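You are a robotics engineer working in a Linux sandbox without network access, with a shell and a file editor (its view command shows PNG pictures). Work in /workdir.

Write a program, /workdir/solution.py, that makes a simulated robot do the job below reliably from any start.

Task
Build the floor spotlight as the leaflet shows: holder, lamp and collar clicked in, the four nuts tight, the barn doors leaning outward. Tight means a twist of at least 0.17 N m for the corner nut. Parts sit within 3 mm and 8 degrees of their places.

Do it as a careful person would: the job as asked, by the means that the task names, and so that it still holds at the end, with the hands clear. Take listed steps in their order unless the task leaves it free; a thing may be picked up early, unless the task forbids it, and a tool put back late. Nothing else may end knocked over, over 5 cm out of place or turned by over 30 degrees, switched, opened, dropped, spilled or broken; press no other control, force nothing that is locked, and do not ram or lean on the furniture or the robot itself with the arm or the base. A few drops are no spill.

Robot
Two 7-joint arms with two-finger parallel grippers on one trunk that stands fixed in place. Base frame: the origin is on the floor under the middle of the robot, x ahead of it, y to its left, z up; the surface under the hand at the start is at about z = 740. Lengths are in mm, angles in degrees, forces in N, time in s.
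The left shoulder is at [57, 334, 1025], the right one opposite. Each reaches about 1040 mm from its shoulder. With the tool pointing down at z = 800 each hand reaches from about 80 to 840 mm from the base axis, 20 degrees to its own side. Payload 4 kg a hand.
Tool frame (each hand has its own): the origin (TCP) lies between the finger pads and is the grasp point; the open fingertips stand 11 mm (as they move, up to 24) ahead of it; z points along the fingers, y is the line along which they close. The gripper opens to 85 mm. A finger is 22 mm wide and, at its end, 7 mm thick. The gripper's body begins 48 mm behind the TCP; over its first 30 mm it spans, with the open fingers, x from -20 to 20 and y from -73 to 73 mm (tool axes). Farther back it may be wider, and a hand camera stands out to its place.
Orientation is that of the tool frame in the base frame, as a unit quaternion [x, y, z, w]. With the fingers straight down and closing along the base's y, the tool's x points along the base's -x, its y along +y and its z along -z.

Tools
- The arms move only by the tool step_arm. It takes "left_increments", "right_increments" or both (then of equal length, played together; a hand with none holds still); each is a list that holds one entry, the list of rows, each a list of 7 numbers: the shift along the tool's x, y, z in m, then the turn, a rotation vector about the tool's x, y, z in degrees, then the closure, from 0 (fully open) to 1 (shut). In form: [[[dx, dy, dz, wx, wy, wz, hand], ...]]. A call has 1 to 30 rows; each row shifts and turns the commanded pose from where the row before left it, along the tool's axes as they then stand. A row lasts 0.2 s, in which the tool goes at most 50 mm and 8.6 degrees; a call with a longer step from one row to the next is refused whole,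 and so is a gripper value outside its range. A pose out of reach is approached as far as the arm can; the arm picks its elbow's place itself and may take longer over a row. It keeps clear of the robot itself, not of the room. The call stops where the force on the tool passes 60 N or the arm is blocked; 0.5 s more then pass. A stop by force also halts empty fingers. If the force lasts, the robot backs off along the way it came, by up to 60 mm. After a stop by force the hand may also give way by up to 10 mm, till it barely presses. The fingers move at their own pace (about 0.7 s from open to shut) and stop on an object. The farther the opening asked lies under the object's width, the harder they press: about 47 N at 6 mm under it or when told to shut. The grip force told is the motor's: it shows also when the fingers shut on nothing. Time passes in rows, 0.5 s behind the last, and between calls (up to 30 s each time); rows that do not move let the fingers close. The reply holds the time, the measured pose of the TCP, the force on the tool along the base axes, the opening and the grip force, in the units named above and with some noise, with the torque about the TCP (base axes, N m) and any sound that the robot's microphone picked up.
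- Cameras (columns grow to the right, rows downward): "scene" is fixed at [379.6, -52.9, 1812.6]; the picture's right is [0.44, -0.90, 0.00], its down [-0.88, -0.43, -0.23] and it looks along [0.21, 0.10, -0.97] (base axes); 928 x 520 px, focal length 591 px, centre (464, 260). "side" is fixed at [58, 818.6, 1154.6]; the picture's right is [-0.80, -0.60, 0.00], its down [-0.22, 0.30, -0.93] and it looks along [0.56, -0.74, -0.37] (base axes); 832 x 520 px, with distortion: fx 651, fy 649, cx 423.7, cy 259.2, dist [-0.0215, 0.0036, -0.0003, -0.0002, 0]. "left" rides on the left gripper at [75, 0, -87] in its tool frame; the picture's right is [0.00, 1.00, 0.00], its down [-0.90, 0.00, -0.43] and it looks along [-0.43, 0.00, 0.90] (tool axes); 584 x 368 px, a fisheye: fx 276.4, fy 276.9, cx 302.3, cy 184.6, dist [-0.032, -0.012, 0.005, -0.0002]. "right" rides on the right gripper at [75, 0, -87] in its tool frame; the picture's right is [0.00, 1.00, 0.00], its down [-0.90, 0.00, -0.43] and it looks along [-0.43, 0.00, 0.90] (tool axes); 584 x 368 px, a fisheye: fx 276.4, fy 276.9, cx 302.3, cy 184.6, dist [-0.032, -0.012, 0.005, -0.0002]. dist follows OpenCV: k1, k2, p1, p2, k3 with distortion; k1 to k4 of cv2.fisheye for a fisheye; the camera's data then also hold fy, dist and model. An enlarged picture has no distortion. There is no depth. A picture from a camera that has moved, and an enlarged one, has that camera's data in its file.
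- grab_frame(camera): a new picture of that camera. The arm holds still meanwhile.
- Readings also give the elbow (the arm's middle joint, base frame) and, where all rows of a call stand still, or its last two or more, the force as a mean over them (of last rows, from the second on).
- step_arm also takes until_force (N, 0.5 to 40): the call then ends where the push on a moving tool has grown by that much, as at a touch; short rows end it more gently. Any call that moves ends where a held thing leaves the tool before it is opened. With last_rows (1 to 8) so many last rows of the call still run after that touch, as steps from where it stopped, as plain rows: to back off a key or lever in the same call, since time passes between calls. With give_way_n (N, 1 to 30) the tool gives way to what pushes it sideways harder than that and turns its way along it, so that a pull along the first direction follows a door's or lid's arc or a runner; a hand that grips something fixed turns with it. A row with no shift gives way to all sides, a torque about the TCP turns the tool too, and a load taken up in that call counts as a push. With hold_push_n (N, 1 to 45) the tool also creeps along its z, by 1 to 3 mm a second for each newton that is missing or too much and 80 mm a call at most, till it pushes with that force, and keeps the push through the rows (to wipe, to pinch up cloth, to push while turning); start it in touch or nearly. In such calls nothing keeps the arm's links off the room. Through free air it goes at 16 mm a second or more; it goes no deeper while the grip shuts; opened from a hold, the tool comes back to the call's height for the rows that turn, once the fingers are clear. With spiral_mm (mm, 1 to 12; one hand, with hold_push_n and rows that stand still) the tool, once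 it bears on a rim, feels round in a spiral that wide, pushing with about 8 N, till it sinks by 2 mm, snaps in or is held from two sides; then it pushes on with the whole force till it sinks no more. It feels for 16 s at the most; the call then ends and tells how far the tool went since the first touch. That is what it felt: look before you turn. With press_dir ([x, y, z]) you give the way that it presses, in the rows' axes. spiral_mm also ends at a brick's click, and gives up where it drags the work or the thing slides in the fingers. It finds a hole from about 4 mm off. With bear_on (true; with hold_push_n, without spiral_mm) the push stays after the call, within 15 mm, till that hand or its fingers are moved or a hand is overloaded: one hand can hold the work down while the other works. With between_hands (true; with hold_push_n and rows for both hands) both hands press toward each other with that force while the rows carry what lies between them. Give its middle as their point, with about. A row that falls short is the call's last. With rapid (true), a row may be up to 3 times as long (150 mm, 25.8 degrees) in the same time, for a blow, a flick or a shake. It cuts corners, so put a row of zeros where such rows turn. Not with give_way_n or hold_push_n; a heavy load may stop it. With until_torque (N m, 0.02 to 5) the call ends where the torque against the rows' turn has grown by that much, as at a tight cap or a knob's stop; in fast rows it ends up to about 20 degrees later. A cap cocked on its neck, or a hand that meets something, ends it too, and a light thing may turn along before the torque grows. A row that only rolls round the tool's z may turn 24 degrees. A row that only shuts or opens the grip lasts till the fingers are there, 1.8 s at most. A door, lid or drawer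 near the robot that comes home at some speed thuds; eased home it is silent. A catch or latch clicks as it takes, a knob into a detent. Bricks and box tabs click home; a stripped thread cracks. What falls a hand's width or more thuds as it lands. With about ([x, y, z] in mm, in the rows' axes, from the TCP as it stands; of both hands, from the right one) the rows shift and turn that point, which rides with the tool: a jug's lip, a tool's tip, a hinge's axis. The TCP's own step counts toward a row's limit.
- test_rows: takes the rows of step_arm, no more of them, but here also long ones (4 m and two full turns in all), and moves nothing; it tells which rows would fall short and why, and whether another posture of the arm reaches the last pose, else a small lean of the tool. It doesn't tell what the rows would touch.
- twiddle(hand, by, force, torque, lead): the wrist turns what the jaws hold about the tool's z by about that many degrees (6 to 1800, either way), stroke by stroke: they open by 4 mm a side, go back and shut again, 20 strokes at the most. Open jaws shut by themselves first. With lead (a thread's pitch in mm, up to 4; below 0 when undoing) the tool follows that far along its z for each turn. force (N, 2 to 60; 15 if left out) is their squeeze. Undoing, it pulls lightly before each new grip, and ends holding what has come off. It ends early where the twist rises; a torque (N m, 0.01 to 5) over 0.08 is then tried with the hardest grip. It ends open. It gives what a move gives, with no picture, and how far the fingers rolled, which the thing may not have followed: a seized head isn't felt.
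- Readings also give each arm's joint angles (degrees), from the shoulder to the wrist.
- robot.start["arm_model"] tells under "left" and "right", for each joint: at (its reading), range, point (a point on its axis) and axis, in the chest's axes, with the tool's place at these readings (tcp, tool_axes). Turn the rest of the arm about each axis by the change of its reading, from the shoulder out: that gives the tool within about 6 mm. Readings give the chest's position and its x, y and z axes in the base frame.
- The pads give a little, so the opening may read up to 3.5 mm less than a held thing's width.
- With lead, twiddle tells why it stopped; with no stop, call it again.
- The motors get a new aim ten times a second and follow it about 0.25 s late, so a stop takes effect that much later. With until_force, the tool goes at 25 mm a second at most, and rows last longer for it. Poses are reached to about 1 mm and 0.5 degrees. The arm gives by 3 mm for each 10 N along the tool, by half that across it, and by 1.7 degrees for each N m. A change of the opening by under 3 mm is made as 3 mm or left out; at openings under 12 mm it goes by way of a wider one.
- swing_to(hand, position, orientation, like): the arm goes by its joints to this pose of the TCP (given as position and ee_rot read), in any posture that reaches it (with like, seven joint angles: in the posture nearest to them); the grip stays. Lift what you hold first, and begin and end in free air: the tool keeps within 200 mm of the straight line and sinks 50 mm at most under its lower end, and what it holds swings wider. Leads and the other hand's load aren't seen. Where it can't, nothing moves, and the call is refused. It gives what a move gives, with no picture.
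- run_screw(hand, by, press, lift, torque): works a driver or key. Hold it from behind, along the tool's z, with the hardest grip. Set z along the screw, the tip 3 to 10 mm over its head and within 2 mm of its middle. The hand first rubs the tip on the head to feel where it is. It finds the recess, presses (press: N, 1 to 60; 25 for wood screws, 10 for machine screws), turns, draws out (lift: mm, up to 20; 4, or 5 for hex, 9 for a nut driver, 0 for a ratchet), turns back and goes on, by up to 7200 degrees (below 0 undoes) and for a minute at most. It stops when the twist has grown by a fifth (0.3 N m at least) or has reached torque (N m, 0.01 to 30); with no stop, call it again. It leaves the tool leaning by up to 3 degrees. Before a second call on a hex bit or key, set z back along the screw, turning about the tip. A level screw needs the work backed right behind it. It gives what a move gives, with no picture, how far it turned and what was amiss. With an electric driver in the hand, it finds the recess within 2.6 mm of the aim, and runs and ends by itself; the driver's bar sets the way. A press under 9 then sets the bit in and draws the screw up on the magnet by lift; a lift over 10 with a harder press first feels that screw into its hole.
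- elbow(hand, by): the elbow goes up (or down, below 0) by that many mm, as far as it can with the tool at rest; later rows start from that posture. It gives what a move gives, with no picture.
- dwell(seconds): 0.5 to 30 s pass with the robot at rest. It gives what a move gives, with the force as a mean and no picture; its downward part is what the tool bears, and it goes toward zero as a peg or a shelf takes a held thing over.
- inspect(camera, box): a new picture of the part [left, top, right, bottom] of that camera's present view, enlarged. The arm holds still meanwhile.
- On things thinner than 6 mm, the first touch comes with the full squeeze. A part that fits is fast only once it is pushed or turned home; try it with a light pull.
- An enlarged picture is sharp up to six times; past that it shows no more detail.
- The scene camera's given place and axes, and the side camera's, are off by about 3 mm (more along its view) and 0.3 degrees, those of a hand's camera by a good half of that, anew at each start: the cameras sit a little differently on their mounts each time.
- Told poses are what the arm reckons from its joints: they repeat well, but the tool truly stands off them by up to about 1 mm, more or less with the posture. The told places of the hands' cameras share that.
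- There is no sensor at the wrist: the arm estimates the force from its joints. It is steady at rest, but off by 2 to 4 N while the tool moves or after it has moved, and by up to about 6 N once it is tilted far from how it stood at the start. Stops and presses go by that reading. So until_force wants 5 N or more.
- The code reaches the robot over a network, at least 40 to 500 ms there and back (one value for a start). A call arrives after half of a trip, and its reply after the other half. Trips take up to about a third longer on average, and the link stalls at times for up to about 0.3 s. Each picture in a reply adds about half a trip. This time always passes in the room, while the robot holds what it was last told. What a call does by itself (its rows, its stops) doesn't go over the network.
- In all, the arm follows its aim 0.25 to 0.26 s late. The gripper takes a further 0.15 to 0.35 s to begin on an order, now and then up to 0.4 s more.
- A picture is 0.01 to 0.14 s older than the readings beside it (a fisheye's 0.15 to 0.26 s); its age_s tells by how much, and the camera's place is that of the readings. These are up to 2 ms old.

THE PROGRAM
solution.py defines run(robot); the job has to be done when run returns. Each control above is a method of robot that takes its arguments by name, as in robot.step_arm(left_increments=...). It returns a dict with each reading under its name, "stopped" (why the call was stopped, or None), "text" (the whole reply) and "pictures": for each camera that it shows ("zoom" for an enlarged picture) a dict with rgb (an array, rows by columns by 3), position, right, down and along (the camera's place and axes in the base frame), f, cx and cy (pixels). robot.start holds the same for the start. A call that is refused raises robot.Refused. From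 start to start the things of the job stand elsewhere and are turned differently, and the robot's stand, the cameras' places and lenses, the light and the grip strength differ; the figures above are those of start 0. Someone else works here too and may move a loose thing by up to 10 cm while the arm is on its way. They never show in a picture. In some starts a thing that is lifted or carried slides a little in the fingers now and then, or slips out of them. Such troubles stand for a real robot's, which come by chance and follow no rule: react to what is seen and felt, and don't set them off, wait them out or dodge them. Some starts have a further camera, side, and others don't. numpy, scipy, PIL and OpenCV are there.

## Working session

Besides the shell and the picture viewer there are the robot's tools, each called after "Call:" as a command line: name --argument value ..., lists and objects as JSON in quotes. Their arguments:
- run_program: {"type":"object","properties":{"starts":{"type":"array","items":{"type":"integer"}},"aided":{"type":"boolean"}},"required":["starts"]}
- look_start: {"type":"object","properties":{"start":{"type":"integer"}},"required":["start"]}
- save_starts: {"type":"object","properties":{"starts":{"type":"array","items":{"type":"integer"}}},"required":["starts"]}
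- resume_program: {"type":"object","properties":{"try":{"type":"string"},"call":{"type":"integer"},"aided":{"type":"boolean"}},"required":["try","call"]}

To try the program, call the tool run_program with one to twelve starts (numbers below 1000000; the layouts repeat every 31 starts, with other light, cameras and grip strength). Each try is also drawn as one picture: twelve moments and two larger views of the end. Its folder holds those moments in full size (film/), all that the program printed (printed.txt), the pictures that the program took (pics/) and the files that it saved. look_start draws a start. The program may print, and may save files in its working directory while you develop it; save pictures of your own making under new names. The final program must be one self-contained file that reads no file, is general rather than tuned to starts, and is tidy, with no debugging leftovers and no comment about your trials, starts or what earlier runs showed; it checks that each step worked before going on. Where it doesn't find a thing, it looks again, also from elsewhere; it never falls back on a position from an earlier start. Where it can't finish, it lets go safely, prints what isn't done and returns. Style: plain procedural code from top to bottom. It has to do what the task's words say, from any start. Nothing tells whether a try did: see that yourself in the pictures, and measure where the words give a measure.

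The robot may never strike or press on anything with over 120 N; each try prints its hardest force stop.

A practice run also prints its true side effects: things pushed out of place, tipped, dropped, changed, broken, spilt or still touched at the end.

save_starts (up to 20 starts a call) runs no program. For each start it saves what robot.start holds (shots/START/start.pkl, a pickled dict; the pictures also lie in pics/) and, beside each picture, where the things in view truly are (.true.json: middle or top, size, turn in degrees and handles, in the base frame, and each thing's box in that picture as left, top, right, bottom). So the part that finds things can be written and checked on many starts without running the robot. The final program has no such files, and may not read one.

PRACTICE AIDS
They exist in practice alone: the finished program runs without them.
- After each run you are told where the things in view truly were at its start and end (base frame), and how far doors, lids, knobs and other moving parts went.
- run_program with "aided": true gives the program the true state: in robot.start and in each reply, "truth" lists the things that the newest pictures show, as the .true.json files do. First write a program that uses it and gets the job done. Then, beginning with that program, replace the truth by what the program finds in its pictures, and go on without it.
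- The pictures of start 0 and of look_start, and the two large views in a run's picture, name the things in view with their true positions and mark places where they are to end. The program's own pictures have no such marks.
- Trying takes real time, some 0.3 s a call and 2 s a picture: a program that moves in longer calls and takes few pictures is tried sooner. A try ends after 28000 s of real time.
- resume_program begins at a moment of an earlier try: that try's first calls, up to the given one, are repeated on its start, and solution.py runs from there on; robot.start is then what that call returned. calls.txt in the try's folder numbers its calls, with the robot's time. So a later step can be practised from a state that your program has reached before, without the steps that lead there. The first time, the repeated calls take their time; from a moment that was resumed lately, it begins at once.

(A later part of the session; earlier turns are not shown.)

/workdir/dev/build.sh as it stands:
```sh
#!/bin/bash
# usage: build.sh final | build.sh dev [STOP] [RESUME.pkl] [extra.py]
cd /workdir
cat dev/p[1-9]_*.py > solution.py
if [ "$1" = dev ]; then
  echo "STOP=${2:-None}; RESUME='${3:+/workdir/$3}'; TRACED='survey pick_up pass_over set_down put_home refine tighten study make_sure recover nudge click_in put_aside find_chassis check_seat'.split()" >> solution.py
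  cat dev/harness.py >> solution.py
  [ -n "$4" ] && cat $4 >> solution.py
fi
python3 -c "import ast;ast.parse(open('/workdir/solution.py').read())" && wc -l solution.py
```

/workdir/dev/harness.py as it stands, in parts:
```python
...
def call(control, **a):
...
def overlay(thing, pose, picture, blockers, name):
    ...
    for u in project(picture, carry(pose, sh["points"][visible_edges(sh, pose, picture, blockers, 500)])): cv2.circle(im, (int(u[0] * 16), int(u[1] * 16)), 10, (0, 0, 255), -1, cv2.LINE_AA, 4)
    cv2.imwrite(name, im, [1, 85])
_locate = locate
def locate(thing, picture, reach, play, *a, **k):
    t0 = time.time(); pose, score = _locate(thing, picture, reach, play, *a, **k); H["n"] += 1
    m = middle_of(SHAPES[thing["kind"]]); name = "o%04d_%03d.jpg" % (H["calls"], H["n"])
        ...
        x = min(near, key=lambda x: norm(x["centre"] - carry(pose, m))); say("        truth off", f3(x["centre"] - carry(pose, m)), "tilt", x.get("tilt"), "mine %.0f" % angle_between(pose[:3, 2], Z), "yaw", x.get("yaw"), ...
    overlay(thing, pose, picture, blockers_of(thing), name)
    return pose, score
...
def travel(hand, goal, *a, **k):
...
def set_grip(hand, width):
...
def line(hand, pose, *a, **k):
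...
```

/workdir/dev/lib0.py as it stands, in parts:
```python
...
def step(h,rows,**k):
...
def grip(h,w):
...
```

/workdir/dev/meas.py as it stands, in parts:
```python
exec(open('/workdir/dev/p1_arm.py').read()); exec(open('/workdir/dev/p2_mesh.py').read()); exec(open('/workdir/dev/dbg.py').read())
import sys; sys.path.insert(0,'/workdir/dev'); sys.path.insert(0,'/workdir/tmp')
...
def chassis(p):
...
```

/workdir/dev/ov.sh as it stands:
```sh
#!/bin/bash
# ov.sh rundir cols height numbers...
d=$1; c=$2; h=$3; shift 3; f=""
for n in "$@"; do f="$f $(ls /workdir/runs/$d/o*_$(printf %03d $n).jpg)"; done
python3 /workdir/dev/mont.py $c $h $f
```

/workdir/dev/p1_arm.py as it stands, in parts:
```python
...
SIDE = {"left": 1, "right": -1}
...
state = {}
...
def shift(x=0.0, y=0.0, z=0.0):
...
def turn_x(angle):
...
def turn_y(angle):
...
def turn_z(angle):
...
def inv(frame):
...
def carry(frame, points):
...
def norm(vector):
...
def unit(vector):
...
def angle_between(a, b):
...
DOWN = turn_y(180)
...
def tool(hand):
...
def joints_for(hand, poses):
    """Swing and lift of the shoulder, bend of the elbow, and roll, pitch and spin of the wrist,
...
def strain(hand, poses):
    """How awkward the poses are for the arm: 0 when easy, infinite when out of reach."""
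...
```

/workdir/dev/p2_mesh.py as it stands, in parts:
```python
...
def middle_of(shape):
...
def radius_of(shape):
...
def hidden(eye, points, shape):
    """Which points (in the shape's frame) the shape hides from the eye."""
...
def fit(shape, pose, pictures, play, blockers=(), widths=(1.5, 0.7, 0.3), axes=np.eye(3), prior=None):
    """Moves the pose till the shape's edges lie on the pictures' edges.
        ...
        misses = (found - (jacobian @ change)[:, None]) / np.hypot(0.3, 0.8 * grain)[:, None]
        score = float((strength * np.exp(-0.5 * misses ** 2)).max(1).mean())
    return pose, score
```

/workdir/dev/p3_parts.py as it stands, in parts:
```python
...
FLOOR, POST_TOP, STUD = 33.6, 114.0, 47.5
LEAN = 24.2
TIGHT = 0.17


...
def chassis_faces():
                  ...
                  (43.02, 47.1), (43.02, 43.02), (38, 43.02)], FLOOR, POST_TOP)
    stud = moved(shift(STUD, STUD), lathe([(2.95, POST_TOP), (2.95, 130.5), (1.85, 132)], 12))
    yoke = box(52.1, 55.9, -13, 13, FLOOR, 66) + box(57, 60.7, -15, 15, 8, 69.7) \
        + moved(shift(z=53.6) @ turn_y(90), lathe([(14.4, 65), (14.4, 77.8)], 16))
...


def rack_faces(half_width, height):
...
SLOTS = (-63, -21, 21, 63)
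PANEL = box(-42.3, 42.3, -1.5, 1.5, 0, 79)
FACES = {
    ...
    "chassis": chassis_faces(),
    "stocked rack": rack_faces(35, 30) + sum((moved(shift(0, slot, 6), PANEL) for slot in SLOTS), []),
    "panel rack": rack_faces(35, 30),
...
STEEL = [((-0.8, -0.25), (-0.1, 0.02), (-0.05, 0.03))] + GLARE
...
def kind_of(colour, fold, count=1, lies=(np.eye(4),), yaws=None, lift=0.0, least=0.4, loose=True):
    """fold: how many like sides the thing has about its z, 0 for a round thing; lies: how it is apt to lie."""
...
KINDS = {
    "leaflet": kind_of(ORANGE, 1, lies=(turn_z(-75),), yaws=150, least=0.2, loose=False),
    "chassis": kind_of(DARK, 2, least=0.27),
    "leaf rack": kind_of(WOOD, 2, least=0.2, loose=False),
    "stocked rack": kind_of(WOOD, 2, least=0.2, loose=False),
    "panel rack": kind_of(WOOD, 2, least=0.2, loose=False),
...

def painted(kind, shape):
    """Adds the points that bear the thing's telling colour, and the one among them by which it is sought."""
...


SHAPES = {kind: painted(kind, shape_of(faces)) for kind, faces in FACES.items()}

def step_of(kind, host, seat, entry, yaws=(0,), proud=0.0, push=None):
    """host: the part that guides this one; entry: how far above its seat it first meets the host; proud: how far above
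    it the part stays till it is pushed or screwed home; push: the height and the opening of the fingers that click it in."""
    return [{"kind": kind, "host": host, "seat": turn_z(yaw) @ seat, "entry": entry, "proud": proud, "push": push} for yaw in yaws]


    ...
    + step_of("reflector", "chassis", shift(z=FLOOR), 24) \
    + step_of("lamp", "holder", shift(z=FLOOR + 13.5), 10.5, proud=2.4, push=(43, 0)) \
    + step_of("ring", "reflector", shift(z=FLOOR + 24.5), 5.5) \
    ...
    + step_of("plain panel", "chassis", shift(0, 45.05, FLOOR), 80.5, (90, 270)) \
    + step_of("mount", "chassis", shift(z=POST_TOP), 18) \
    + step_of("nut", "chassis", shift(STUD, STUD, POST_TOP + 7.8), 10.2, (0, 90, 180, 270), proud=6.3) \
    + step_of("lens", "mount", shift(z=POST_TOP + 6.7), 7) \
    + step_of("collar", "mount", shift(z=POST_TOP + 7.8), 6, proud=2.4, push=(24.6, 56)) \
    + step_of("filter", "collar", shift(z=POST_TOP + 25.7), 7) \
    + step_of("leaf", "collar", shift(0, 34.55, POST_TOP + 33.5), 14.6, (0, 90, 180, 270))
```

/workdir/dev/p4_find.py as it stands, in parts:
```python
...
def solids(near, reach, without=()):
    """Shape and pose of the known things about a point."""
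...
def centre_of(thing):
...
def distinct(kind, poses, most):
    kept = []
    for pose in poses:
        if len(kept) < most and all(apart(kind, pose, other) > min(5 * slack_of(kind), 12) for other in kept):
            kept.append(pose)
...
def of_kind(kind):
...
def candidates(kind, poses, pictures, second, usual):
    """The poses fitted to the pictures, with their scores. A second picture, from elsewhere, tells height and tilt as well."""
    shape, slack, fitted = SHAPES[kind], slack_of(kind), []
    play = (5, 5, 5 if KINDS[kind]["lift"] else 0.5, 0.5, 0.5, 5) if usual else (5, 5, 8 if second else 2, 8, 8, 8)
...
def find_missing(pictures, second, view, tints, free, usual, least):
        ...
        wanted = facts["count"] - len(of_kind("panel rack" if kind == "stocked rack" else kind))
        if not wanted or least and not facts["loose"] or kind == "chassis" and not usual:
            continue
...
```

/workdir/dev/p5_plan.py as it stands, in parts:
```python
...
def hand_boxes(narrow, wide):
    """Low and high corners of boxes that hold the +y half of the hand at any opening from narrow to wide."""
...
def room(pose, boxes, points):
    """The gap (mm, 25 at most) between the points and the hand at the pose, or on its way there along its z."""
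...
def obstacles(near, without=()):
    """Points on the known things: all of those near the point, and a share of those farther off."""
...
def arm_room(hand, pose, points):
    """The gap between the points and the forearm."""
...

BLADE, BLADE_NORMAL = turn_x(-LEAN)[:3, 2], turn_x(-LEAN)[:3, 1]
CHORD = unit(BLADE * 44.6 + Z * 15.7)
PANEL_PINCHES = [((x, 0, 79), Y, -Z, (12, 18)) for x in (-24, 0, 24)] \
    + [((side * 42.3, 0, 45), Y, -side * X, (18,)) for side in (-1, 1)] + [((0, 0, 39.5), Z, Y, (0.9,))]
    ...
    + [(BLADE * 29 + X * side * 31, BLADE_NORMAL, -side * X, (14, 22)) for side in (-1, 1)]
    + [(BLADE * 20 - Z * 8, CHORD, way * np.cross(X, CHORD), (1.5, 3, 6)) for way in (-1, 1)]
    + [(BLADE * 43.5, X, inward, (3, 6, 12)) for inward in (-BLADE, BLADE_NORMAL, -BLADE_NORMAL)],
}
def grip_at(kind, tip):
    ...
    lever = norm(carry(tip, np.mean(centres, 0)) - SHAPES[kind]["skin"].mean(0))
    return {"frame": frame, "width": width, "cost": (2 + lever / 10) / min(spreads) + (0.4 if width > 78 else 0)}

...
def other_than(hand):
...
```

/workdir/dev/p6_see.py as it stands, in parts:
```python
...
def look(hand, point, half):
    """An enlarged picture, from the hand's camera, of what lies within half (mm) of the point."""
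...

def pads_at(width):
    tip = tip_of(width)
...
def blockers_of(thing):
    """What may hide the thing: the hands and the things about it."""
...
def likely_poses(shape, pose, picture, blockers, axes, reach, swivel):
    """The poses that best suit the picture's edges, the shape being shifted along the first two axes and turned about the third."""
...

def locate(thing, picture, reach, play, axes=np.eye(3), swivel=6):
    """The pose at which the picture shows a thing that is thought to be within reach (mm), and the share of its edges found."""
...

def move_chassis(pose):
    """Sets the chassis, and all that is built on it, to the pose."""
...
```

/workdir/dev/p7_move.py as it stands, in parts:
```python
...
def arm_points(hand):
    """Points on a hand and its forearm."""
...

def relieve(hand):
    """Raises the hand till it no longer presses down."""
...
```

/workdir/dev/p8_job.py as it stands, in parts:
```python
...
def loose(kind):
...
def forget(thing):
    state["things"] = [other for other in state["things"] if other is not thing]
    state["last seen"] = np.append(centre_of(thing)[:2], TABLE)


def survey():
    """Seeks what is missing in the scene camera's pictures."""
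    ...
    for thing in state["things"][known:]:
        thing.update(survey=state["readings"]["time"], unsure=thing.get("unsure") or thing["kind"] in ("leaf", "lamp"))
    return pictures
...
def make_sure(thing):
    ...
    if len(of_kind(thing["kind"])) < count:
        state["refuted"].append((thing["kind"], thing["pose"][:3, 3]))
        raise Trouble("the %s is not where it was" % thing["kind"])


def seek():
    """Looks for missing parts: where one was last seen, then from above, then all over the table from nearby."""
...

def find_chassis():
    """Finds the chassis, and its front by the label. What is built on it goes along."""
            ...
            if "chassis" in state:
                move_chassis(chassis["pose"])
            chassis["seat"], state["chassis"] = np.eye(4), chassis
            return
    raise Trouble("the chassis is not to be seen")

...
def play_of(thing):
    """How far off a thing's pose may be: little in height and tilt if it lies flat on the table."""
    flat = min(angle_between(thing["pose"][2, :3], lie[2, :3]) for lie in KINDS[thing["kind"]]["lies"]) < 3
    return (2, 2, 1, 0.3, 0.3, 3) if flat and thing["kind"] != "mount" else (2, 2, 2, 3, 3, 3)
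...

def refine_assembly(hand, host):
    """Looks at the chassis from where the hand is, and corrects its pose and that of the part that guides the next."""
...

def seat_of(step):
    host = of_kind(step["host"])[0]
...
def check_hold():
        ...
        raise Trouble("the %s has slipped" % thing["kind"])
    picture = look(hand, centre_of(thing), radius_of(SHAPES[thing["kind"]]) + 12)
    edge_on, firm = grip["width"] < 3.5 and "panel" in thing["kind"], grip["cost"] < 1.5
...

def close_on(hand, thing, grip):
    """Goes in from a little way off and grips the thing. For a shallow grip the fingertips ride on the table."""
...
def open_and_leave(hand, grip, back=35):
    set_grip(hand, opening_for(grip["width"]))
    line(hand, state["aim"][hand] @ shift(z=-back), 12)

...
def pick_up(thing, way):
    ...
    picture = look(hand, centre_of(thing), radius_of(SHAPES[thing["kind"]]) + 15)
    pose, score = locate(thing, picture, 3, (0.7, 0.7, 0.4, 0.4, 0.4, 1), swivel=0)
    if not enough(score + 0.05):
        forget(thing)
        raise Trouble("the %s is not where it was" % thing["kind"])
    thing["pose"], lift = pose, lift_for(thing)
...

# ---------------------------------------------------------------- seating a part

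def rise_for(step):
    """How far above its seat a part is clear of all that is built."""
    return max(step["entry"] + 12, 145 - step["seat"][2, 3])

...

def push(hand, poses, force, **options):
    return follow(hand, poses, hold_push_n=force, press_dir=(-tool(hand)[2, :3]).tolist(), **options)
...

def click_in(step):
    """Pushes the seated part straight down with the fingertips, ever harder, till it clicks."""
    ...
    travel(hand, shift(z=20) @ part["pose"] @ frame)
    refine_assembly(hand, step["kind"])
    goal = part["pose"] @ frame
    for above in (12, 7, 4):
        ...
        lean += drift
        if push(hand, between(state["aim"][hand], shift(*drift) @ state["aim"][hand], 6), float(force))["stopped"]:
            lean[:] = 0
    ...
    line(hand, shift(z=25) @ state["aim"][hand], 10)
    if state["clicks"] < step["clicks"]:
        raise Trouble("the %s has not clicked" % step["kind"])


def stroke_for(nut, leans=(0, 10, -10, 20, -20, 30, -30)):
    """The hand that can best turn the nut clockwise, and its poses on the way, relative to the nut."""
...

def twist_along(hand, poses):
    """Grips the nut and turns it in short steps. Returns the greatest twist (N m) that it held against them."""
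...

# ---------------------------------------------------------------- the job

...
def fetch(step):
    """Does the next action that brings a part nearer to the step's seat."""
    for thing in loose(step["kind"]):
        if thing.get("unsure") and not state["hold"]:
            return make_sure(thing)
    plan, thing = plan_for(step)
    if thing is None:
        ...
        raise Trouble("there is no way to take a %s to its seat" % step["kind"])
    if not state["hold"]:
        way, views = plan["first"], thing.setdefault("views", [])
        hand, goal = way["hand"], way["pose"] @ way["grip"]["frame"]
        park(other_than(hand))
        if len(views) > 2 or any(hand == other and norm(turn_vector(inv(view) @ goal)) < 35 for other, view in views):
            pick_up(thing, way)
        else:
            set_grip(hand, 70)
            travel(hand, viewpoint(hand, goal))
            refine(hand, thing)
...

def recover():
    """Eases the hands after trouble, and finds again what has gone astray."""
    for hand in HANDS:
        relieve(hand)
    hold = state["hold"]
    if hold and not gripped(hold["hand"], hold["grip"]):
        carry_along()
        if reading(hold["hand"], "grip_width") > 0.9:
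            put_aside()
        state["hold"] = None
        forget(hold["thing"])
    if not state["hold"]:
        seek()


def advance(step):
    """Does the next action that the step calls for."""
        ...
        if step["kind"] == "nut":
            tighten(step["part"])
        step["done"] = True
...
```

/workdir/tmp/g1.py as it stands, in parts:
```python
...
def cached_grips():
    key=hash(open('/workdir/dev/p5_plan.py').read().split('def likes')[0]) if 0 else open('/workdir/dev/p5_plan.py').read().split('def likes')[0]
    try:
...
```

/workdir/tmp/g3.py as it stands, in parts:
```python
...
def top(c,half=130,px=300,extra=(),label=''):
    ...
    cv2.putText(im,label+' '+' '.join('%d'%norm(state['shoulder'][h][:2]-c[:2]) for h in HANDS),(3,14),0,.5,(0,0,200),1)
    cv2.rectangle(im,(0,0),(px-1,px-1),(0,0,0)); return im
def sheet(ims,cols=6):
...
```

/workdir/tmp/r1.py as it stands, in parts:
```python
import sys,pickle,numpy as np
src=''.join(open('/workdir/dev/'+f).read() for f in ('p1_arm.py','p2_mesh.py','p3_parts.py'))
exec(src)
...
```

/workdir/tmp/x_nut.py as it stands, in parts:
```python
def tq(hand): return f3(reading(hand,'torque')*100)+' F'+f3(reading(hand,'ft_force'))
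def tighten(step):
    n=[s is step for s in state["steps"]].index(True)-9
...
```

```bash
cd /workdir; cp -r dev tmp/dev_ctx5; python3 - <<'E'
def edit(p, *pairs):
    s=open(p).read()
    for a,b in pairs:
        assert s.count(a)==1,(p,a,s.count(a))
        s=s.replace(a,b)
    open(p,'w').write(s)
def swap(p, start, end, new):
    s=open(p).read(); i=s.index(start); j=s.index(end,i+1); open(p,'w').write(s[:i]+new+s[j:])
open('tmp/ed.py','w').write('''
def edit(p, *pairs):
    p='/workdir/dev/'+p; s=open(p).read()
    for a,b in pairs:
        assert s.count(a)==1,(p,a,s.count(a))
        s=s.replace(a,b)
    open(p,'w').write(s)
def swap(p, start, end, new):
    p='/workdir/dev/'+p; s=open(p).read(); i=s.index(start); j=s.index(end,i+1) if end else len(s); open(p,'w').write(s[:i]+new+s[j:])
''')
exec(open('tmp/ed.py').read())

edit('p2_mesh.py', ('''.max(1).mean())
    return pose, score''','''.max(1).sum() / max(len(found), 25))
    return pose, score'''))

edit('p3_parts.py', ('''LEAN = 24.2
''','''LEAN = 24.2
BLADE, BLADE_NORMAL = turn_x(-LEAN)[:3, 2], turn_x(-LEAN)[:3, 1]
'''),('''def painted(kind, shape):''','''# The flat parts, with the way that their faces look.
FLAT = {"louvred panel": Y, "plain panel": Y, "leaf": BLADE_NORMAL}


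def painted(kind, shape):'''),
 ('shift(0, 34.55, POST_TOP + 33.5), 14.6','shift(0, 34.55, POST_TOP + 33.5), 14.6'))

edit('p4_find.py', ('''    for pose in poses:
        blockers = solids(pose[:3, 3], radius_of(shape)) if usual''','''    if second and usual and kind not in FLAT:
        poses = poses + [pose @ shift(z=2 * middle_of(shape)[2]) @ turn_y(180) for pose in poses[:4]]
    for pose in poses:
        blockers = solids(pose[:3, 3], radius_of(shape)) if usual'''),
 ('''A second picture, from elsewhere, tells height and tilt as well."""''','''A second picture, from elsewhere,
    also tells height and tilt, and which way up the thing is."""'''))

edit('p5_plan.py', ('''BLADE, BLADE_NORMAL = turn_x(-LEAN)[:3, 2], turn_x(-LEAN)[:3, 1]
CHORD = unit(BLADE * 44.6 + Z * 15.7)
''',''),('''    + [(BLADE * 20 - Z * 8, CHORD, way * np.cross(X, CHORD), (1.5, 3, 6)) for way in (-1, 1)]
''',''),
 ('''    return {"frame": frame, "width": width, "cost": (2 + lever / 10) / min(spreads) + (0.4 if width > 78 else 0)}''',
  '''    tipping = 6 * abs(frame[2, 1]) * (width > 35) if kind == "leaf" else 0
    return {"frame": frame, "width": width, "cost": (2 + lever / 10) / min(spreads) + tipping + (0.4 if width > 78 else 0)}'''))

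swap('p6_see.py','def locate(','def move_chassis','''def facing(thing, eye):
    """How squarely the eye sees the face of a flat part: 0 from its edge, 1 from the front. 1 for other parts."""
    return abs(unit(centre_of(thing) - eye) @ thing["pose"][:3, :3] @ FLAT[thing["kind"]]) if thing["kind"] in FLAT else 1.0


def locate(thing, pictures, reach, play, axes=np.eye(3), swivel=6):
    """The pose at which the pictures show a thing that is thought to be within reach (mm), and the share of its edges found.
    A flat part seen from its edge is not shifted in its plane."""
    shape, blockers, pose = SHAPES[thing["kind"]], blockers_of(thing), thing["pose"]
    picture = max(pictures, key=lambda picture: facing(thing, picture["pose"][:3, 3]))
    if facing(thing, picture["pose"][:3, 3]) < 0.22:
        normal = FLAT[thing["kind"]]
        return fit(shape, pose, pictures, (0.02, 0.02, 2, 0.5, 0.5, 0.02), blockers, axes=pose[:3, :3] @ np.c_[X, np.cross(normal, X), normal])
    swivel = 0 if KINDS[thing["kind"]]["round"] and abs(pose[:3, 2] @ axes[:, 2]) > 0.95 else swivel
    starts = [pose] + (likely_poses(shape, pose, picture, blockers, axes, reach, swivel) if reach else [])
    widths = (max(1, reach / 14), 0.6, 0.3)
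    fits = [fit(shape, start, pictures, play, blockers, (1.8,) * (len(pictures) > 1) + widths, axes, pose if reach < 10 else None) for start in starts]
    return max(fits, key=lambda item: item[1] - 0.04 * norm(item[0][:3, 3] - pose[:3, 3]) / max(reach, 1))


''')
edit('p6_see.py',('''def pads_at(width):''','''def in_view(hand, point):
    return angle_between(carry(inv(tool(hand) @ state["lenses"][hand]["mount"]), point), Z) < 25


def pads_at(width):'''))

edit('p7_move.py',('''def relieve(hand):''','''def witness_poses(hand, thing, drop):
    """Two poses from which the free hand sees the part in the other hand from different sides, leaving that room to go down by drop."""
    centre, blockers, arm = centre_of(thing), blockers_of(thing), arm_points(other_than(hand))
    points = np.float32(np.vstack([obstacles(centre, [thing]), arm, arm - Z * drop / 2, arm - Z * drop]))
    marks = carry(thing["pose"], SHAPES[thing["kind"]]["skin"][:24])
    poses = np.array([shift(*centre) @ turn_z(yaw) @ turn_y(-lean) @ turn_z(spin) @ DOWN @ shift(z=-distance) for yaw in range(0, 360, 15)
                      for lean in (50, 65, 80) for spin in (180, 135, 225) for distance in (170, 240)])
    views = []
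    for pose, cost in zip(poses, strain(hand, poses)):
        if cost < 1 and room(pose, hand_boxes(0, 85) * np.float32((1.15, 1.15, 1)), points) > 24 and arm_room(hand, pose, points) > 40:
            eye = (pose @ state["lenses"][hand]["mount"])[:3, 3]
            unseen = np.any([hidden(carry(inv(other), eye), carry(inv(other), marks), shape) for shape, other in blockers], 0).mean()
            cost += 4 * unseen + 8 * max(0, 0.45 - facing(thing, eye)) + norm(eye - centre) / 250 + SIDE[hand] * pose[1, 2] / 2
            views.append((cost, unit(eye - centre), pose))
    if not views:
        return []
    costs, rays, poses = map(np.array, zip(*views))
    joints = joints_for(hand, poses)
    pairs = costs[:, None] + costs + 1 / (norm(np.cross(rays[:, None], rays)) + 0.02) + norm(joints[:, None] - joints) / 120
    return [poses[index] for index in sorted(np.unravel_index(pairs.argmin(), pairs.shape), key=lambda index: -costs[index])]


def relieve(hand):'''))
E
grep -n "locate(" dev/p8_job.py | cut -c1-80
```

```text
107:    pose, score = locate(thing, picture, 14, play_of(thing))
115:            pose, score = locate(other, picture, 6, play_of(other), swivel=2
125:    pose, score = locate(chassis, picture, 14, (2, 2, 0.7, 0.15, 0.15, 2), s
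133:        part["pose"] = locate(part, picture, 0, (0.7, 0.7, 0.3, 0.2, 0.2, 1)
162:    sights = [locate(thing, picture, 5, play, slide_axes(hand), 0 if edge_on
165:        pose, score = locate(thing, picture, 15, np.maximum(play, (2, 2, 0, 
208:    pose, score = locate(thing, picture, 3, (0.7, 0.7, 0.4, 0.4, 0.4, 1), sw
227:    thing["pose"] = locate(thing, picture, 5, (1.5, 1.5, 1.5, 1, 1, 3), slid
322:        sights.append(locate(thing, picture, 0, (1, 1, 1.5, 1.5, 1.5, 1.5)))
422:    pose, score = locate(nut, look(hand, centre_of(nut), 30), 0, (0.5, 0.5, 
```

```bash
cd /workdir; dev/ov.sh 025_start5 3 580 46 50 13
```

```text
(no output)
```

View /workdir/tmp/m.png

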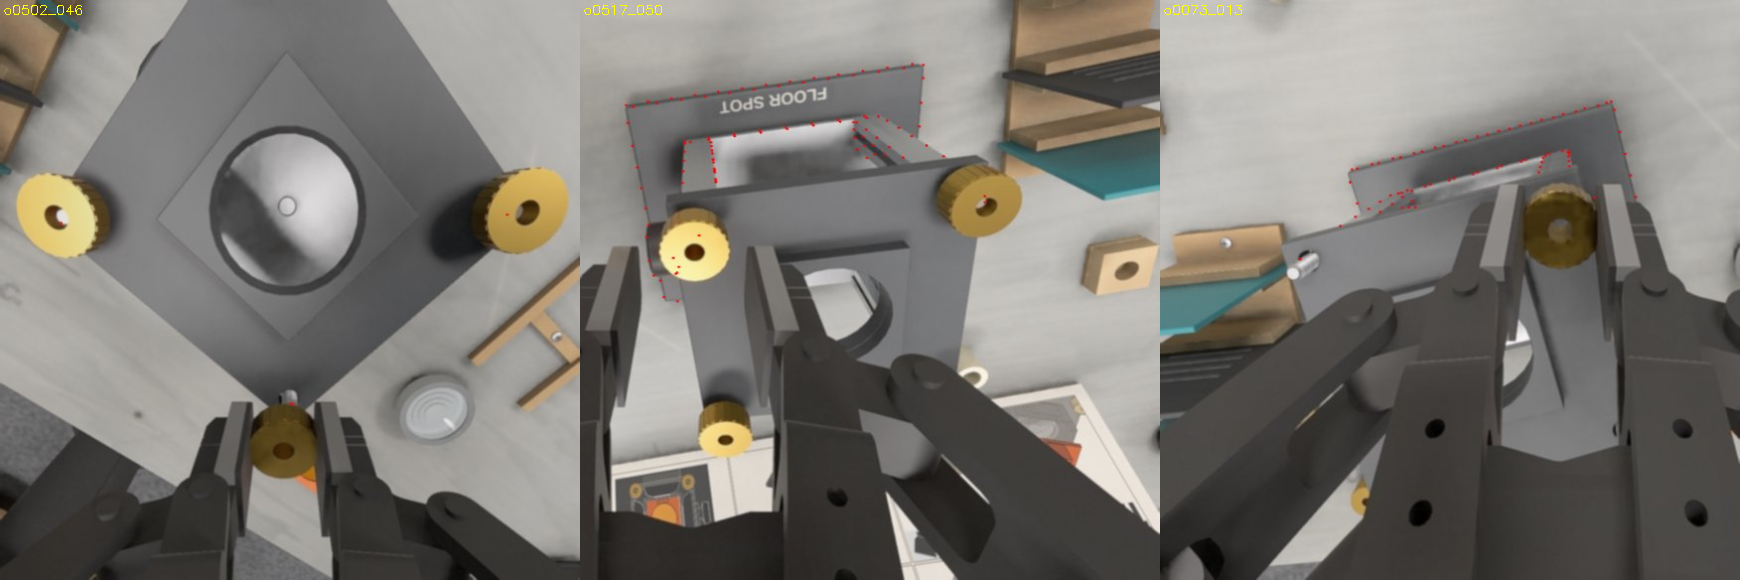

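```bash
cd /workdir; python3 - <<'E'
exec(open('tmp/ed.py').read())
edit('p3_parts.py',
('''    stud = moved(shift(STUD, STUD), lathe([(2.95, POST_TOP), (2.95, 130.5), (1.85, 132)], 12))
''',''),('round_about(post + stud) \\','round_about(post) + STUDS \\'),
('''PANEL = box(''','''STUDS = round_about(moved(shift(STUD, STUD), lathe([(2.95, POST_TOP), (2.95, 130.5), (1.85, 132)], 12)))
PANEL = box('''),
('''    "stocked rack": rack_faces(35, 30) + sum''','''    "studs": STUDS,
    "stocked rack": rack_faces(35, 30) + sum'''),
('''    "leaf rack": kind_of(''','''    "studs": kind_of(STEEL, 4, 0, loose=False),
    "leaf rack": kind_of('''),
('proud=0.0, push=None):','proud=0.0, push=None, sag=0.0):'),
('''fingers that click it in."""
    return [{"kind": kind, "host": host, "seat": turn_z(yaw) @ seat, "entry": entry, "proud": proud, "push": push} for yaw in yaws]''',
'''fingers that click it in;
    sag: how far the part may tilt in its seat."""
    return [{"kind": kind, "host": host, "seat": turn_z(yaw) @ seat, "entry": entry, "proud": proud, "push": push, "sag": sag} for yaw in yaws]'''),
('push=(43, 0))','push=(43, 0), sag=4)'),('step_of("mount", "chassis"','step_of("mount", "studs"'),('step_of("nut", "chassis"','step_of("nut", "studs"'),
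('14.6, (0, 90, 180, 270))','14.6, (0, 90, 180, 270), sag=7)'),
('6, proud=2.4, push=(24.6, 56)','6, proud=1, push=(24.6, 56)'))
edit('p4_find.py',('if not wanted or least','if wanted <= 0 or least'))

s=open('dev/p8_job.py').read()
i=s.index('\n\n# ---------------------------------------------------------------- seating a part')
open('dev/p8_job.py','w').write(s[:i]); open('dev/p9_seat.py','w').write(s[i:])

edit('p8_job.py',
('''    state["last seen"] = np.append(centre_of(thing)[:2], TABLE)
''','''

def lose(thing):
    """Notes that the thing has to be sought, beginning where it was."""
    forget(thing)
    state["lost at"] = np.append(centre_of(thing)[:2], TABLE)
    raise Trouble("the %s is not where it was" % thing["kind"])
'''),
('''unsure=thing.get("unsure") or thing["kind"] in ("leaf", "lamp"))''','''unsure=known or thing.get("unsure") or thing["kind"] in ("leaf", "lamp"))'''),
('''thing["pose"][:3, 3]))
        raise Trouble("the %s is not where it was" % thing["kind"])''','''thing["pose"][:3, 3]))
        lose(thing)'''),
('''                move_chassis(chassis["pose"])
''','''                move_chassis(chassis["pose"])
            else:
                state["things"].append({"kind": "studs", "pose": chassis["pose"], "seat": np.eye(4)})
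'''),
('''little in height and tilt if it lies flat on the table."""''','''little in height and tilt if it lies flat or stands upright."""'''),
('for lie in KINDS[thing["kind"]]["lies"]) < 3','for lie in (*KINDS[thing["kind"]]["lies"], np.eye(4))) < 3'),
('''locate(thing, picture, 14, play_of(thing))
    if not enough(score):
        forget(thing)
        raise Trouble("the %s is not where it was" % thing["kind"])''','''locate(thing, [picture], 14, play_of(thing))
    if not enough(score):
        lose(thing)'''),
('locate(other, picture, 6','locate(other, [picture], 6'),
('''locate(thing, picture, 3, (0.7, 0.7, 0.4, 0.4, 0.4, 1), swivel=0)
    if not enough(score + 0.05):
        forget(thing)
        raise Trouble("the %s is not where it was" % thing["kind"])''','''locate(thing, [picture], 3, (0.7, 0.7, 0.4, 0.4, 0.4, 1), swivel=0)
    if not enough(score + 0.05):
        lose(thing)'''),
('locate(thing, picture, 5, (1.5, 1.5, 1.5, 1, 1, 3)','locate(thing, [picture], 5, (1.5, 1.5, 1.5, 1, 1, 3)'),
('''    set_grip(hand, opening_for(grip["width"]))
    line(hand, state["aim"][hand] @ shift(z=-back), 12)''','''    set_grip(hand, opening_for(min(grip["width"], reading(hand, "grip_width") + 1)))
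    line(hand, state["aim"][hand] @ shift(z=-back), 12)'''))
swap('p8_job.py','def seek():','def find_chassis','''def seek(kind):
    """Looks for a loose part of that kind: from above, then all over the table from nearby."""
    survey()
    low, high = state["table"].min(0), state["table"].max(0)
    for y in np.arange(high[1] - 130, low[1], -200):
        for x in np.arange(low[0] + 130, high[0], 200):
            if not loose(kind) and cv2.pointPolygonTest(state["table"], (x, y), True) > -30:
                study(np.array([x, y, TABLE]), 150)
    if not loose(kind):
        state["refuted"], state["troubles"] = [], state["troubles"] + 3
        raise Trouble("no %s is to be seen" % kind)


''')
swap('p8_job.py','def refine_assembly(','def seat_of','''def refine_assembly(hand):
    """Looks at what is built from where the hand is, and corrects its pose: by the mount, once that hides the chassis."""
    picture = look(hand, carry(state["chassis"]["pose"], Z * 90), 105)
    for marker in [mount for mount in of_kind("mount") if "seat" in mount] + [state["chassis"]]:
        pose, score = locate(marker, [picture], 14, (2, 2, 0.7, 0.15, 0.15, 2), swivel=3)
        if enough(score):
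            state["chassis"].pop("survey", None)
            return move_chassis(level(pose @ inv(marker["pose"]) @ state["chassis"]["pose"]))
    find_chassis()
    raise Trouble("the chassis is not where it was")


''')
swap('p8_job.py','    picture = look(hand, centre_of(thing), radius_of(SHAPES[thing["kind"]]) + 12)','def close_on','''    if facing(thing, (tool(hand) @ state["lenses"][hand]["mount"])[:3, 3]) < 0.25:
        return
    picture, firm = look(hand, centre_of(thing), radius_of(SHAPES[thing["kind"]]) + 12), grip["cost"] < 1.5
    play = (1, 1, 0.25, 0.7, 0.7, 3) if firm else (1.5, 1.5, 1, 4, 2, 4)
    sights = [locate(thing, [picture], 5, play, slide_axes(hand), 9)]
    for twist in () if sights[0][1] > (0.55 if firm else 0.65) else (0,) if firm else (0, 10, -10):
        thing["pose"] = tool(hand) @ turn_z(twist) @ inv(grip["frame"])
        pose, score = locate(thing, [picture], 15, np.maximum(play, (2, 2, 0, 0, 0, 5)), slide_axes(hand), 35)
        sights.append((pose, score - (0.15 if firm else 0.05)))
    thing["pose"], score = max(sights, key=lambda sight: sight[1])
    hold["grip"] = {**grip, "frame": inv(thing["pose"]) @ tool(hand)}
    if not enough(score + 0.03):
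        put_aside()
        raise Trouble("the %s sits badly in the hand" % thing["kind"])


''')
edit('p8_job.py',('level(pose @ inv(marker["pose"]) @ state["chassis"]["pose"])','pose @ inv(marker["pose"]) @ state["chassis"]["pose"]'))

edit('p9_seat.py',('max(step["entry"] + 12, 145 - step["seat"][2, 3])','max(step["entry"] + (20 if step["kind"] == "nut" else 14), 151 - step["seat"][2, 3])'))
swap('p9_seat.py','def push(','def click_in','''def over_seat(step, height):
    """The pose of the hand that holds its part so high above the seat."""
    return shift(z=height) @ seat_of(step) @ step["like"] @ state["hold"]["grip"]["frame"]


def call_witness(drop):
    """Brings the free hand near the one that holds a part. Returns that hand with each pose from which it is to look."""
    hand = other_than(state["hold"]["hand"])
    poses = witness_poses(hand, state["hold"]["thing"], drop)
    if poses:
        set_grip(hand, 85)
        travel(hand, poses[0])
        refine_assembly(hand)
    return [(hand, pose) for pose in poses]


def bearings(step, thing, hand, witnesses):
    """Pictures of the part with its host, from the witnesses and from the hand. The first corrects the host's pose;
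    the others are brought to agree with it on where the host is."""
    host, pictures = of_kind(step["host"])[0], []
    mouth = carry(seat_of(step), Z * (step["entry"] + SHAPES[step["kind"]]["points"][:, 2].min()))
    for eye, pose in witnesses + [(hand, tool(hand))] * (not witnesses or in_view(hand, mouth)):
        if rows_between(tool(eye), pose) > 0.3:
            travel(eye, pose)
        picture = look(eye, (centre_of(thing) + mouth) / 2, max(65, radius_of(SHAPES[step["kind"]]) + 32))
        seen, score = locate(host, [picture], 3, (1.5, 1.5, 1.5 if pictures else 0.5, 0.1, 0.1, 0.2 if pictures else 1.5), swivel=0)
        if enough(score) and pictures:
            pictures.append({**picture, "pose": host["pose"] @ inv(seen) @ picture["pose"]})
        elif enough(score) and host is state["chassis"]:
            move_chassis(seen)
        elif enough(score):
            host["pose"] = seen
        pictures = pictures or [picture]
    return pictures


def line_up(step):
    """Brings the part in the hand close over its seat and measures it against its host. Returns the witnesses."""
    hold = state["hold"]
    hand, thing, rise = hold["hand"], hold["thing"], rise_for(step)
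    hover = over_seat(step, rise)
    aside = raised(hand, shift(*unit(hover[:3, 0] * (1, 1, 0)) * -65) @ hover, 0) if step["kind"] in ("mount", "collar") else None
    travel(hand, hover if aside is None else aside)
    check_hold()
    if step["kind"] not in FLAT:
        refine_assembly(hand)
        line(hand, over_seat(step, rise))
        line(hand, over_seat(step, min(rise, step["entry"] + 20)), 5, until_force=10)
        carry_along()
    witnesses = call_witness(rise) if step["kind"] in FLAT or step.get("missed") else []
    pictures = bearings(step, thing, hand, witnesses)
    if len(pictures) > 1:
        pose, score = locate(thing, pictures, 9, (2, 2, 2, 2, 2, 4), slide_axes(hand), 20)
    else:
        pose, score = locate(thing, pictures, 2, (0.3, 0.5, 0.25, 0.4, 0.4, 1), slide_axes(hand), 0)
    if enough(score):
        hold["grip"] = {**hold["grip"], "frame": inv(pose) @ tool(hand)}
    if not gripped(hand, hold["grip"]) \\
            or not ways_to_hold(step["kind"], [shift(z=step["proud"]) @ seat_of(step) @ step["like"]], [hold["grip"]], [thing], 0, [hand]):
        line(hand, shift(z=max(0, hover[2, 3] - tool(hand)[2, 3])) @ state["aim"][hand], 10)
        raise Trouble("the %s sits badly in the hand" % step["kind"])
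    return witnesses


def feel_in(step):
    """Lowers the part in the hand till it bears on something, and tries a little to one side each time that this is the rim.
    Returns how far it stays above its place."""
    hand, goal, depth = state["hold"]["hand"], over_seat(step, step["proud"]), step["entry"] - step["proud"]
    line(hand, shift(z=max(tool(hand)[2, 3] - goal[2, 3], depth + 8)) @ goal)
    line(hand, shift(z=depth + 6) @ goal, 3, until_force=8)
    for count in range(14 if tool(hand)[2, 3] < goal[2, 3] + depth + 8 else 0):
        aim = shift(*carry(turn_z(137.5 * count), X * 0.45 * np.sqrt(count))) @ goal
        above, inside, below = (shift(z=height) @ aim for height in (depth + 3, depth - 7, -11))
        line(hand, above)
        follow(hand, straight(state["aim"][hand], inside, 1.3) + straight(inside, below, max(1.5, depth / 20)), until_force=6)
        if tool(hand)[2, 3] < goal[2, 3] + depth - 1.6 or not gripped(hand, state["hold"]["grip"]):
            break
    for _ in range(3):
        if 1.3 < tool(hand)[2, 3] - goal[2, 3] < depth - 1.6 and gripped(hand, state["hold"]["grip"]):
            line(hand, shift(z=goal[2, 3] - tool(hand)[2, 3] - 13) @ state["aim"][hand], max(1.5, depth / 25), until_force=9)
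    carry_along()
    return tool(hand)[2, 3] - goal[2, 3]


def put_home(step, way):
    """Puts the part in the hand into its seat and lets go."""
    hold = state["hold"]
    hand, step["like"] = hold["hand"], inv(shift(z=step["proud"]) @ seat_of(step)) @ way["pose"]
    witnesses = line_up(step)
    short = feel_in(step)
    if gripped(hand, hold["grip"]) and short > max(2.4, (step["entry"] - step["proud"]) / 2):
        line(hand, shift(z=max(rise_for(step) - step["proud"] - short, 5)) @ state["aim"][hand], 8)
        step["missed"] = step.get("missed", 0) + 1
        if step["missed"] % 3 == 0:
            park(other_than(hand))
            put_aside()
        raise Trouble("the %s will not go in" % step["kind"])
    state["hold"] = None
    open_and_leave(hand, hold["grip"])
    check_seat(step, hold["thing"], hand, witnesses[-1:], -step["proud"] - 2.5 < short < 2)


def check_seat(step, thing, hand, witnesses, felt_home):
    """Looks whether the part lies in its seat. If so, it is from now on one with the chassis."""
    pictures, let_go = bearings(step, thing, hand, witnesses), thing["pose"]
    seat, foot = seat_of(step) @ step["like"], Z * (SHAPES[step["kind"]]["points"][:, 2].min() + step["entry"] / 2)
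    sagged = [shift(z=step["proud"]) @ seat @ shift(*foot) @ turn_x(-tilt) @ shift(*-foot) for tilt in {0, step["sag"] / 2, step["sag"]}]
    sights = []
    for thing["pose"] in sagged + [let_go]:
        sights.append(locate(thing, pictures, 0, (1, 1, 1.5, 1.5, 1.5, 1.5)))
    pose, score = max(sights, key=lambda sight: sight[1])
    off = carry(pose, foot) - carry(seat, foot)
    looks_home = norm(off[:2]) < 2.5 and -2.5 < off[2] < step["proud"] + 2.4 and angle_between(pose[:3, 2], seat[:3, 2]) < 3.5 + step["sag"]
    if not (looks_home and enough(score + (0.1 if felt_home else -0.15)) or state["clicks"] >= step["clicks"] > 0):
        step["missed"] = step.get("missed", 0) + 1
        pose, score = max((pose, score), locate(thing, pictures, 15, (3, 3, 3, 6, 6, 6), slide_axes(hand), 35), key=lambda sight: sight[1])
        if not enough(score - 0.1):
            lose(thing)
        thing.update(pose=pose, views=[], unsure=False)
        raise Trouble("the %s is not in its seat" % step["kind"])
    thing.update(pose=pose if step["kind"] == "leaf" else seat, seat=step["seat"] @ step["like"])
    step["part"] = thing


def centre_on(hand, part, height):
    """Corrects the place of a seated part that stands so high above its seat."""
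    refine_assembly(hand)
    seat = part["pose"]
    part["pose"] = shift(z=height) @ seat
    picture = look(hand, centre_of(part), radius_of(SHAPES[part["kind"]]) + 20)
    pose, score = locate(part, [picture], 2, (1, 1, 0.4, 0.2, 0.2, 1), swivel=0)
    part["pose"] = shift(*(pose - seat)[:2, 3]) @ seat if enough(score) else seat


''')
edit('p9_seat.py',
('''    refine_assembly(hand, step["kind"])
''','''    centre_on(hand, part, step["proud"])
'''),
('''        if push(hand, between(state["aim"][hand], shift(*drift) @ state["aim"][hand], 6), float(force))["stopped"]:''',
'''        poses = between(state["aim"][hand], shift(*drift) @ state["aim"][hand], 6)
        if follow(hand, poses, hold_push_n=float(force), press_dir=(-tool(hand)[2, :3]).tolist())["stopped"]:'''),
('''    if state["clicks"] < step["clicks"]:
        raise Trouble("the %s has not''','''    if state["clicks"] < step["clicks"]:
        step["pushed"] = step.get("pushed", 0) + 1
        if step["pushed"] % 3 == 0:
            del step["part"], part["seat"]
        raise Trouble("the %s has not'''))
swap('p9_seat.py','def twist_along(','# ---------------------------------------------------------------- the job','''def holds_twist(hand, poses):
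    """Grips the nut hard and turns it in short steps. Tells whether it holds a twist well over the one asked for against them."""
    call("dwell", seconds=2)
    rest = reading(hand, "torque")[2]
    set_grip(hand, 0)
    return any(follow(hand, [pose])[hand + "_torque"][2] - rest > TIGHT + 0.05
               and call("dwell", seconds=1.5)[hand + "_torque"][2] - rest > TIGHT + 0.08 for pose in poses)


def tighten(step):
    """Screws the nut down, stroke by stroke, till it lies on the mount and is tight. The long strokes are made
    with a light grip, which slips before the chassis turns."""
    nut, tight = step["part"], False
    hand, frames, pace = stroke_for(nut)
    park(other_than(hand))
    set_grip(hand, 29)
    travel(hand, nut["pose"] @ frames[0] @ shift(z=-30))
    centre_on(hand, nut, max(0, step["proud"] - step.setdefault("turns", 0)))
    poses, most = list(nut["pose"] @ frames), max(step["turns"] + 2, step["proud"] + 3)
    line(hand, poses[0] @ shift(z=-20))
    line(hand, poses[0], 4, until_force=8)
    if rows_between(tool(hand), poses[0], 4) > 1:
        line(hand, poses[0] @ shift(z=-30), 12)
        raise Trouble("the fingers do not get round the nut")
    while step["turns"] < most:
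        stroke = poses[::pace]
        if step["turns"] > step["proud"] - 0.3:
            tight, stroke = holds_twist(hand, poses[1:7]), poses[6::pace]
            if tight:
                break
        set_grip(hand, 19.5)
        if follow(hand, stroke)["stopped"] or not gripped(hand, {"width": 22.4}):
            break
        step["turns"] += 8 * pace * (len(poses[::pace]) - 1) / 360
        set_grip(hand, 29)
        follow(hand, poses[::pace][::-1])
    open_and_leave(hand, {"width": 21}, 25)
    pose, score = locate(nut, [look(hand, centre_of(nut), 30)], 0, (0.5, 0.5, 3, 0.5, 0.5, 1))
    if not tight or not enough(score) or pose[2, 3] > nut["pose"][2, 3] + 3:
        raise Trouble("the nut is not tight")


''')
edit('p9_seat.py',
('''    for thing in loose(step["kind"]):
        if thing.get("unsure") and not state["hold"]:
            return make_sure(thing)
''','''    if not state["hold"]:
        if "lost at" in state:
            return study(state.pop("lost at"), 150)
        if not loose(step["kind"]):
            return seek(step["kind"])
        for thing in loose(step["kind"]):
            if thing.get("unsure"):
                return make_sure(thing)
'''),('tighten(step["part"])','tighten(step)'))
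swap('p9_seat.py','def recover():','def advance','''def recover():
    """Eases the hands after trouble, and notes a part that has slipped out of them."""
    call("dwell", seconds=2)
    for hand in HANDS:
        relieve(hand)
    hold = state["hold"]
    if hold and not gripped(hold["hand"], hold["grip"]):
        carry_along()
        hold["grip"] = {**hold["grip"], "width": set_grip(hold["hand"], 0)}
        if hold["grip"]["width"] > 0.9:
            put_aside()
        state["hold"] = None
        lose(hold["thing"])


''')

edit('harness.py',('''def locate(thing, picture, reach, play, *a, **k):
    t0 = time.time(); pose, score = _locate(thing, picture, reach''','''def locate(thing, pictures, reach, play, *a, **k):
    t0 = time.time(); pose, score = _locate(thing, pictures, reach'''),
('''    cv2.imwrite(name, im, [1, 85])''','''    return im'''),
('''    overlay(thing, pose, picture, blockers_of(thing), name)''','''    cv2.imwrite(name, np.hstack([overlay(thing, pose, picture, blockers_of(thing), name) for picture in pictures]), [1, 85])'''))
E
sed -i 's/find_chassis check_seat/find_chassis check_seat seek call_witness feel_in holds_twist/' dev/build.sh; dev/build.sh final; python3 -m pyflakes solution.py 2>&1 | head
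```

```text
2063 solution.py
python3.13: No module named pyflakes
```

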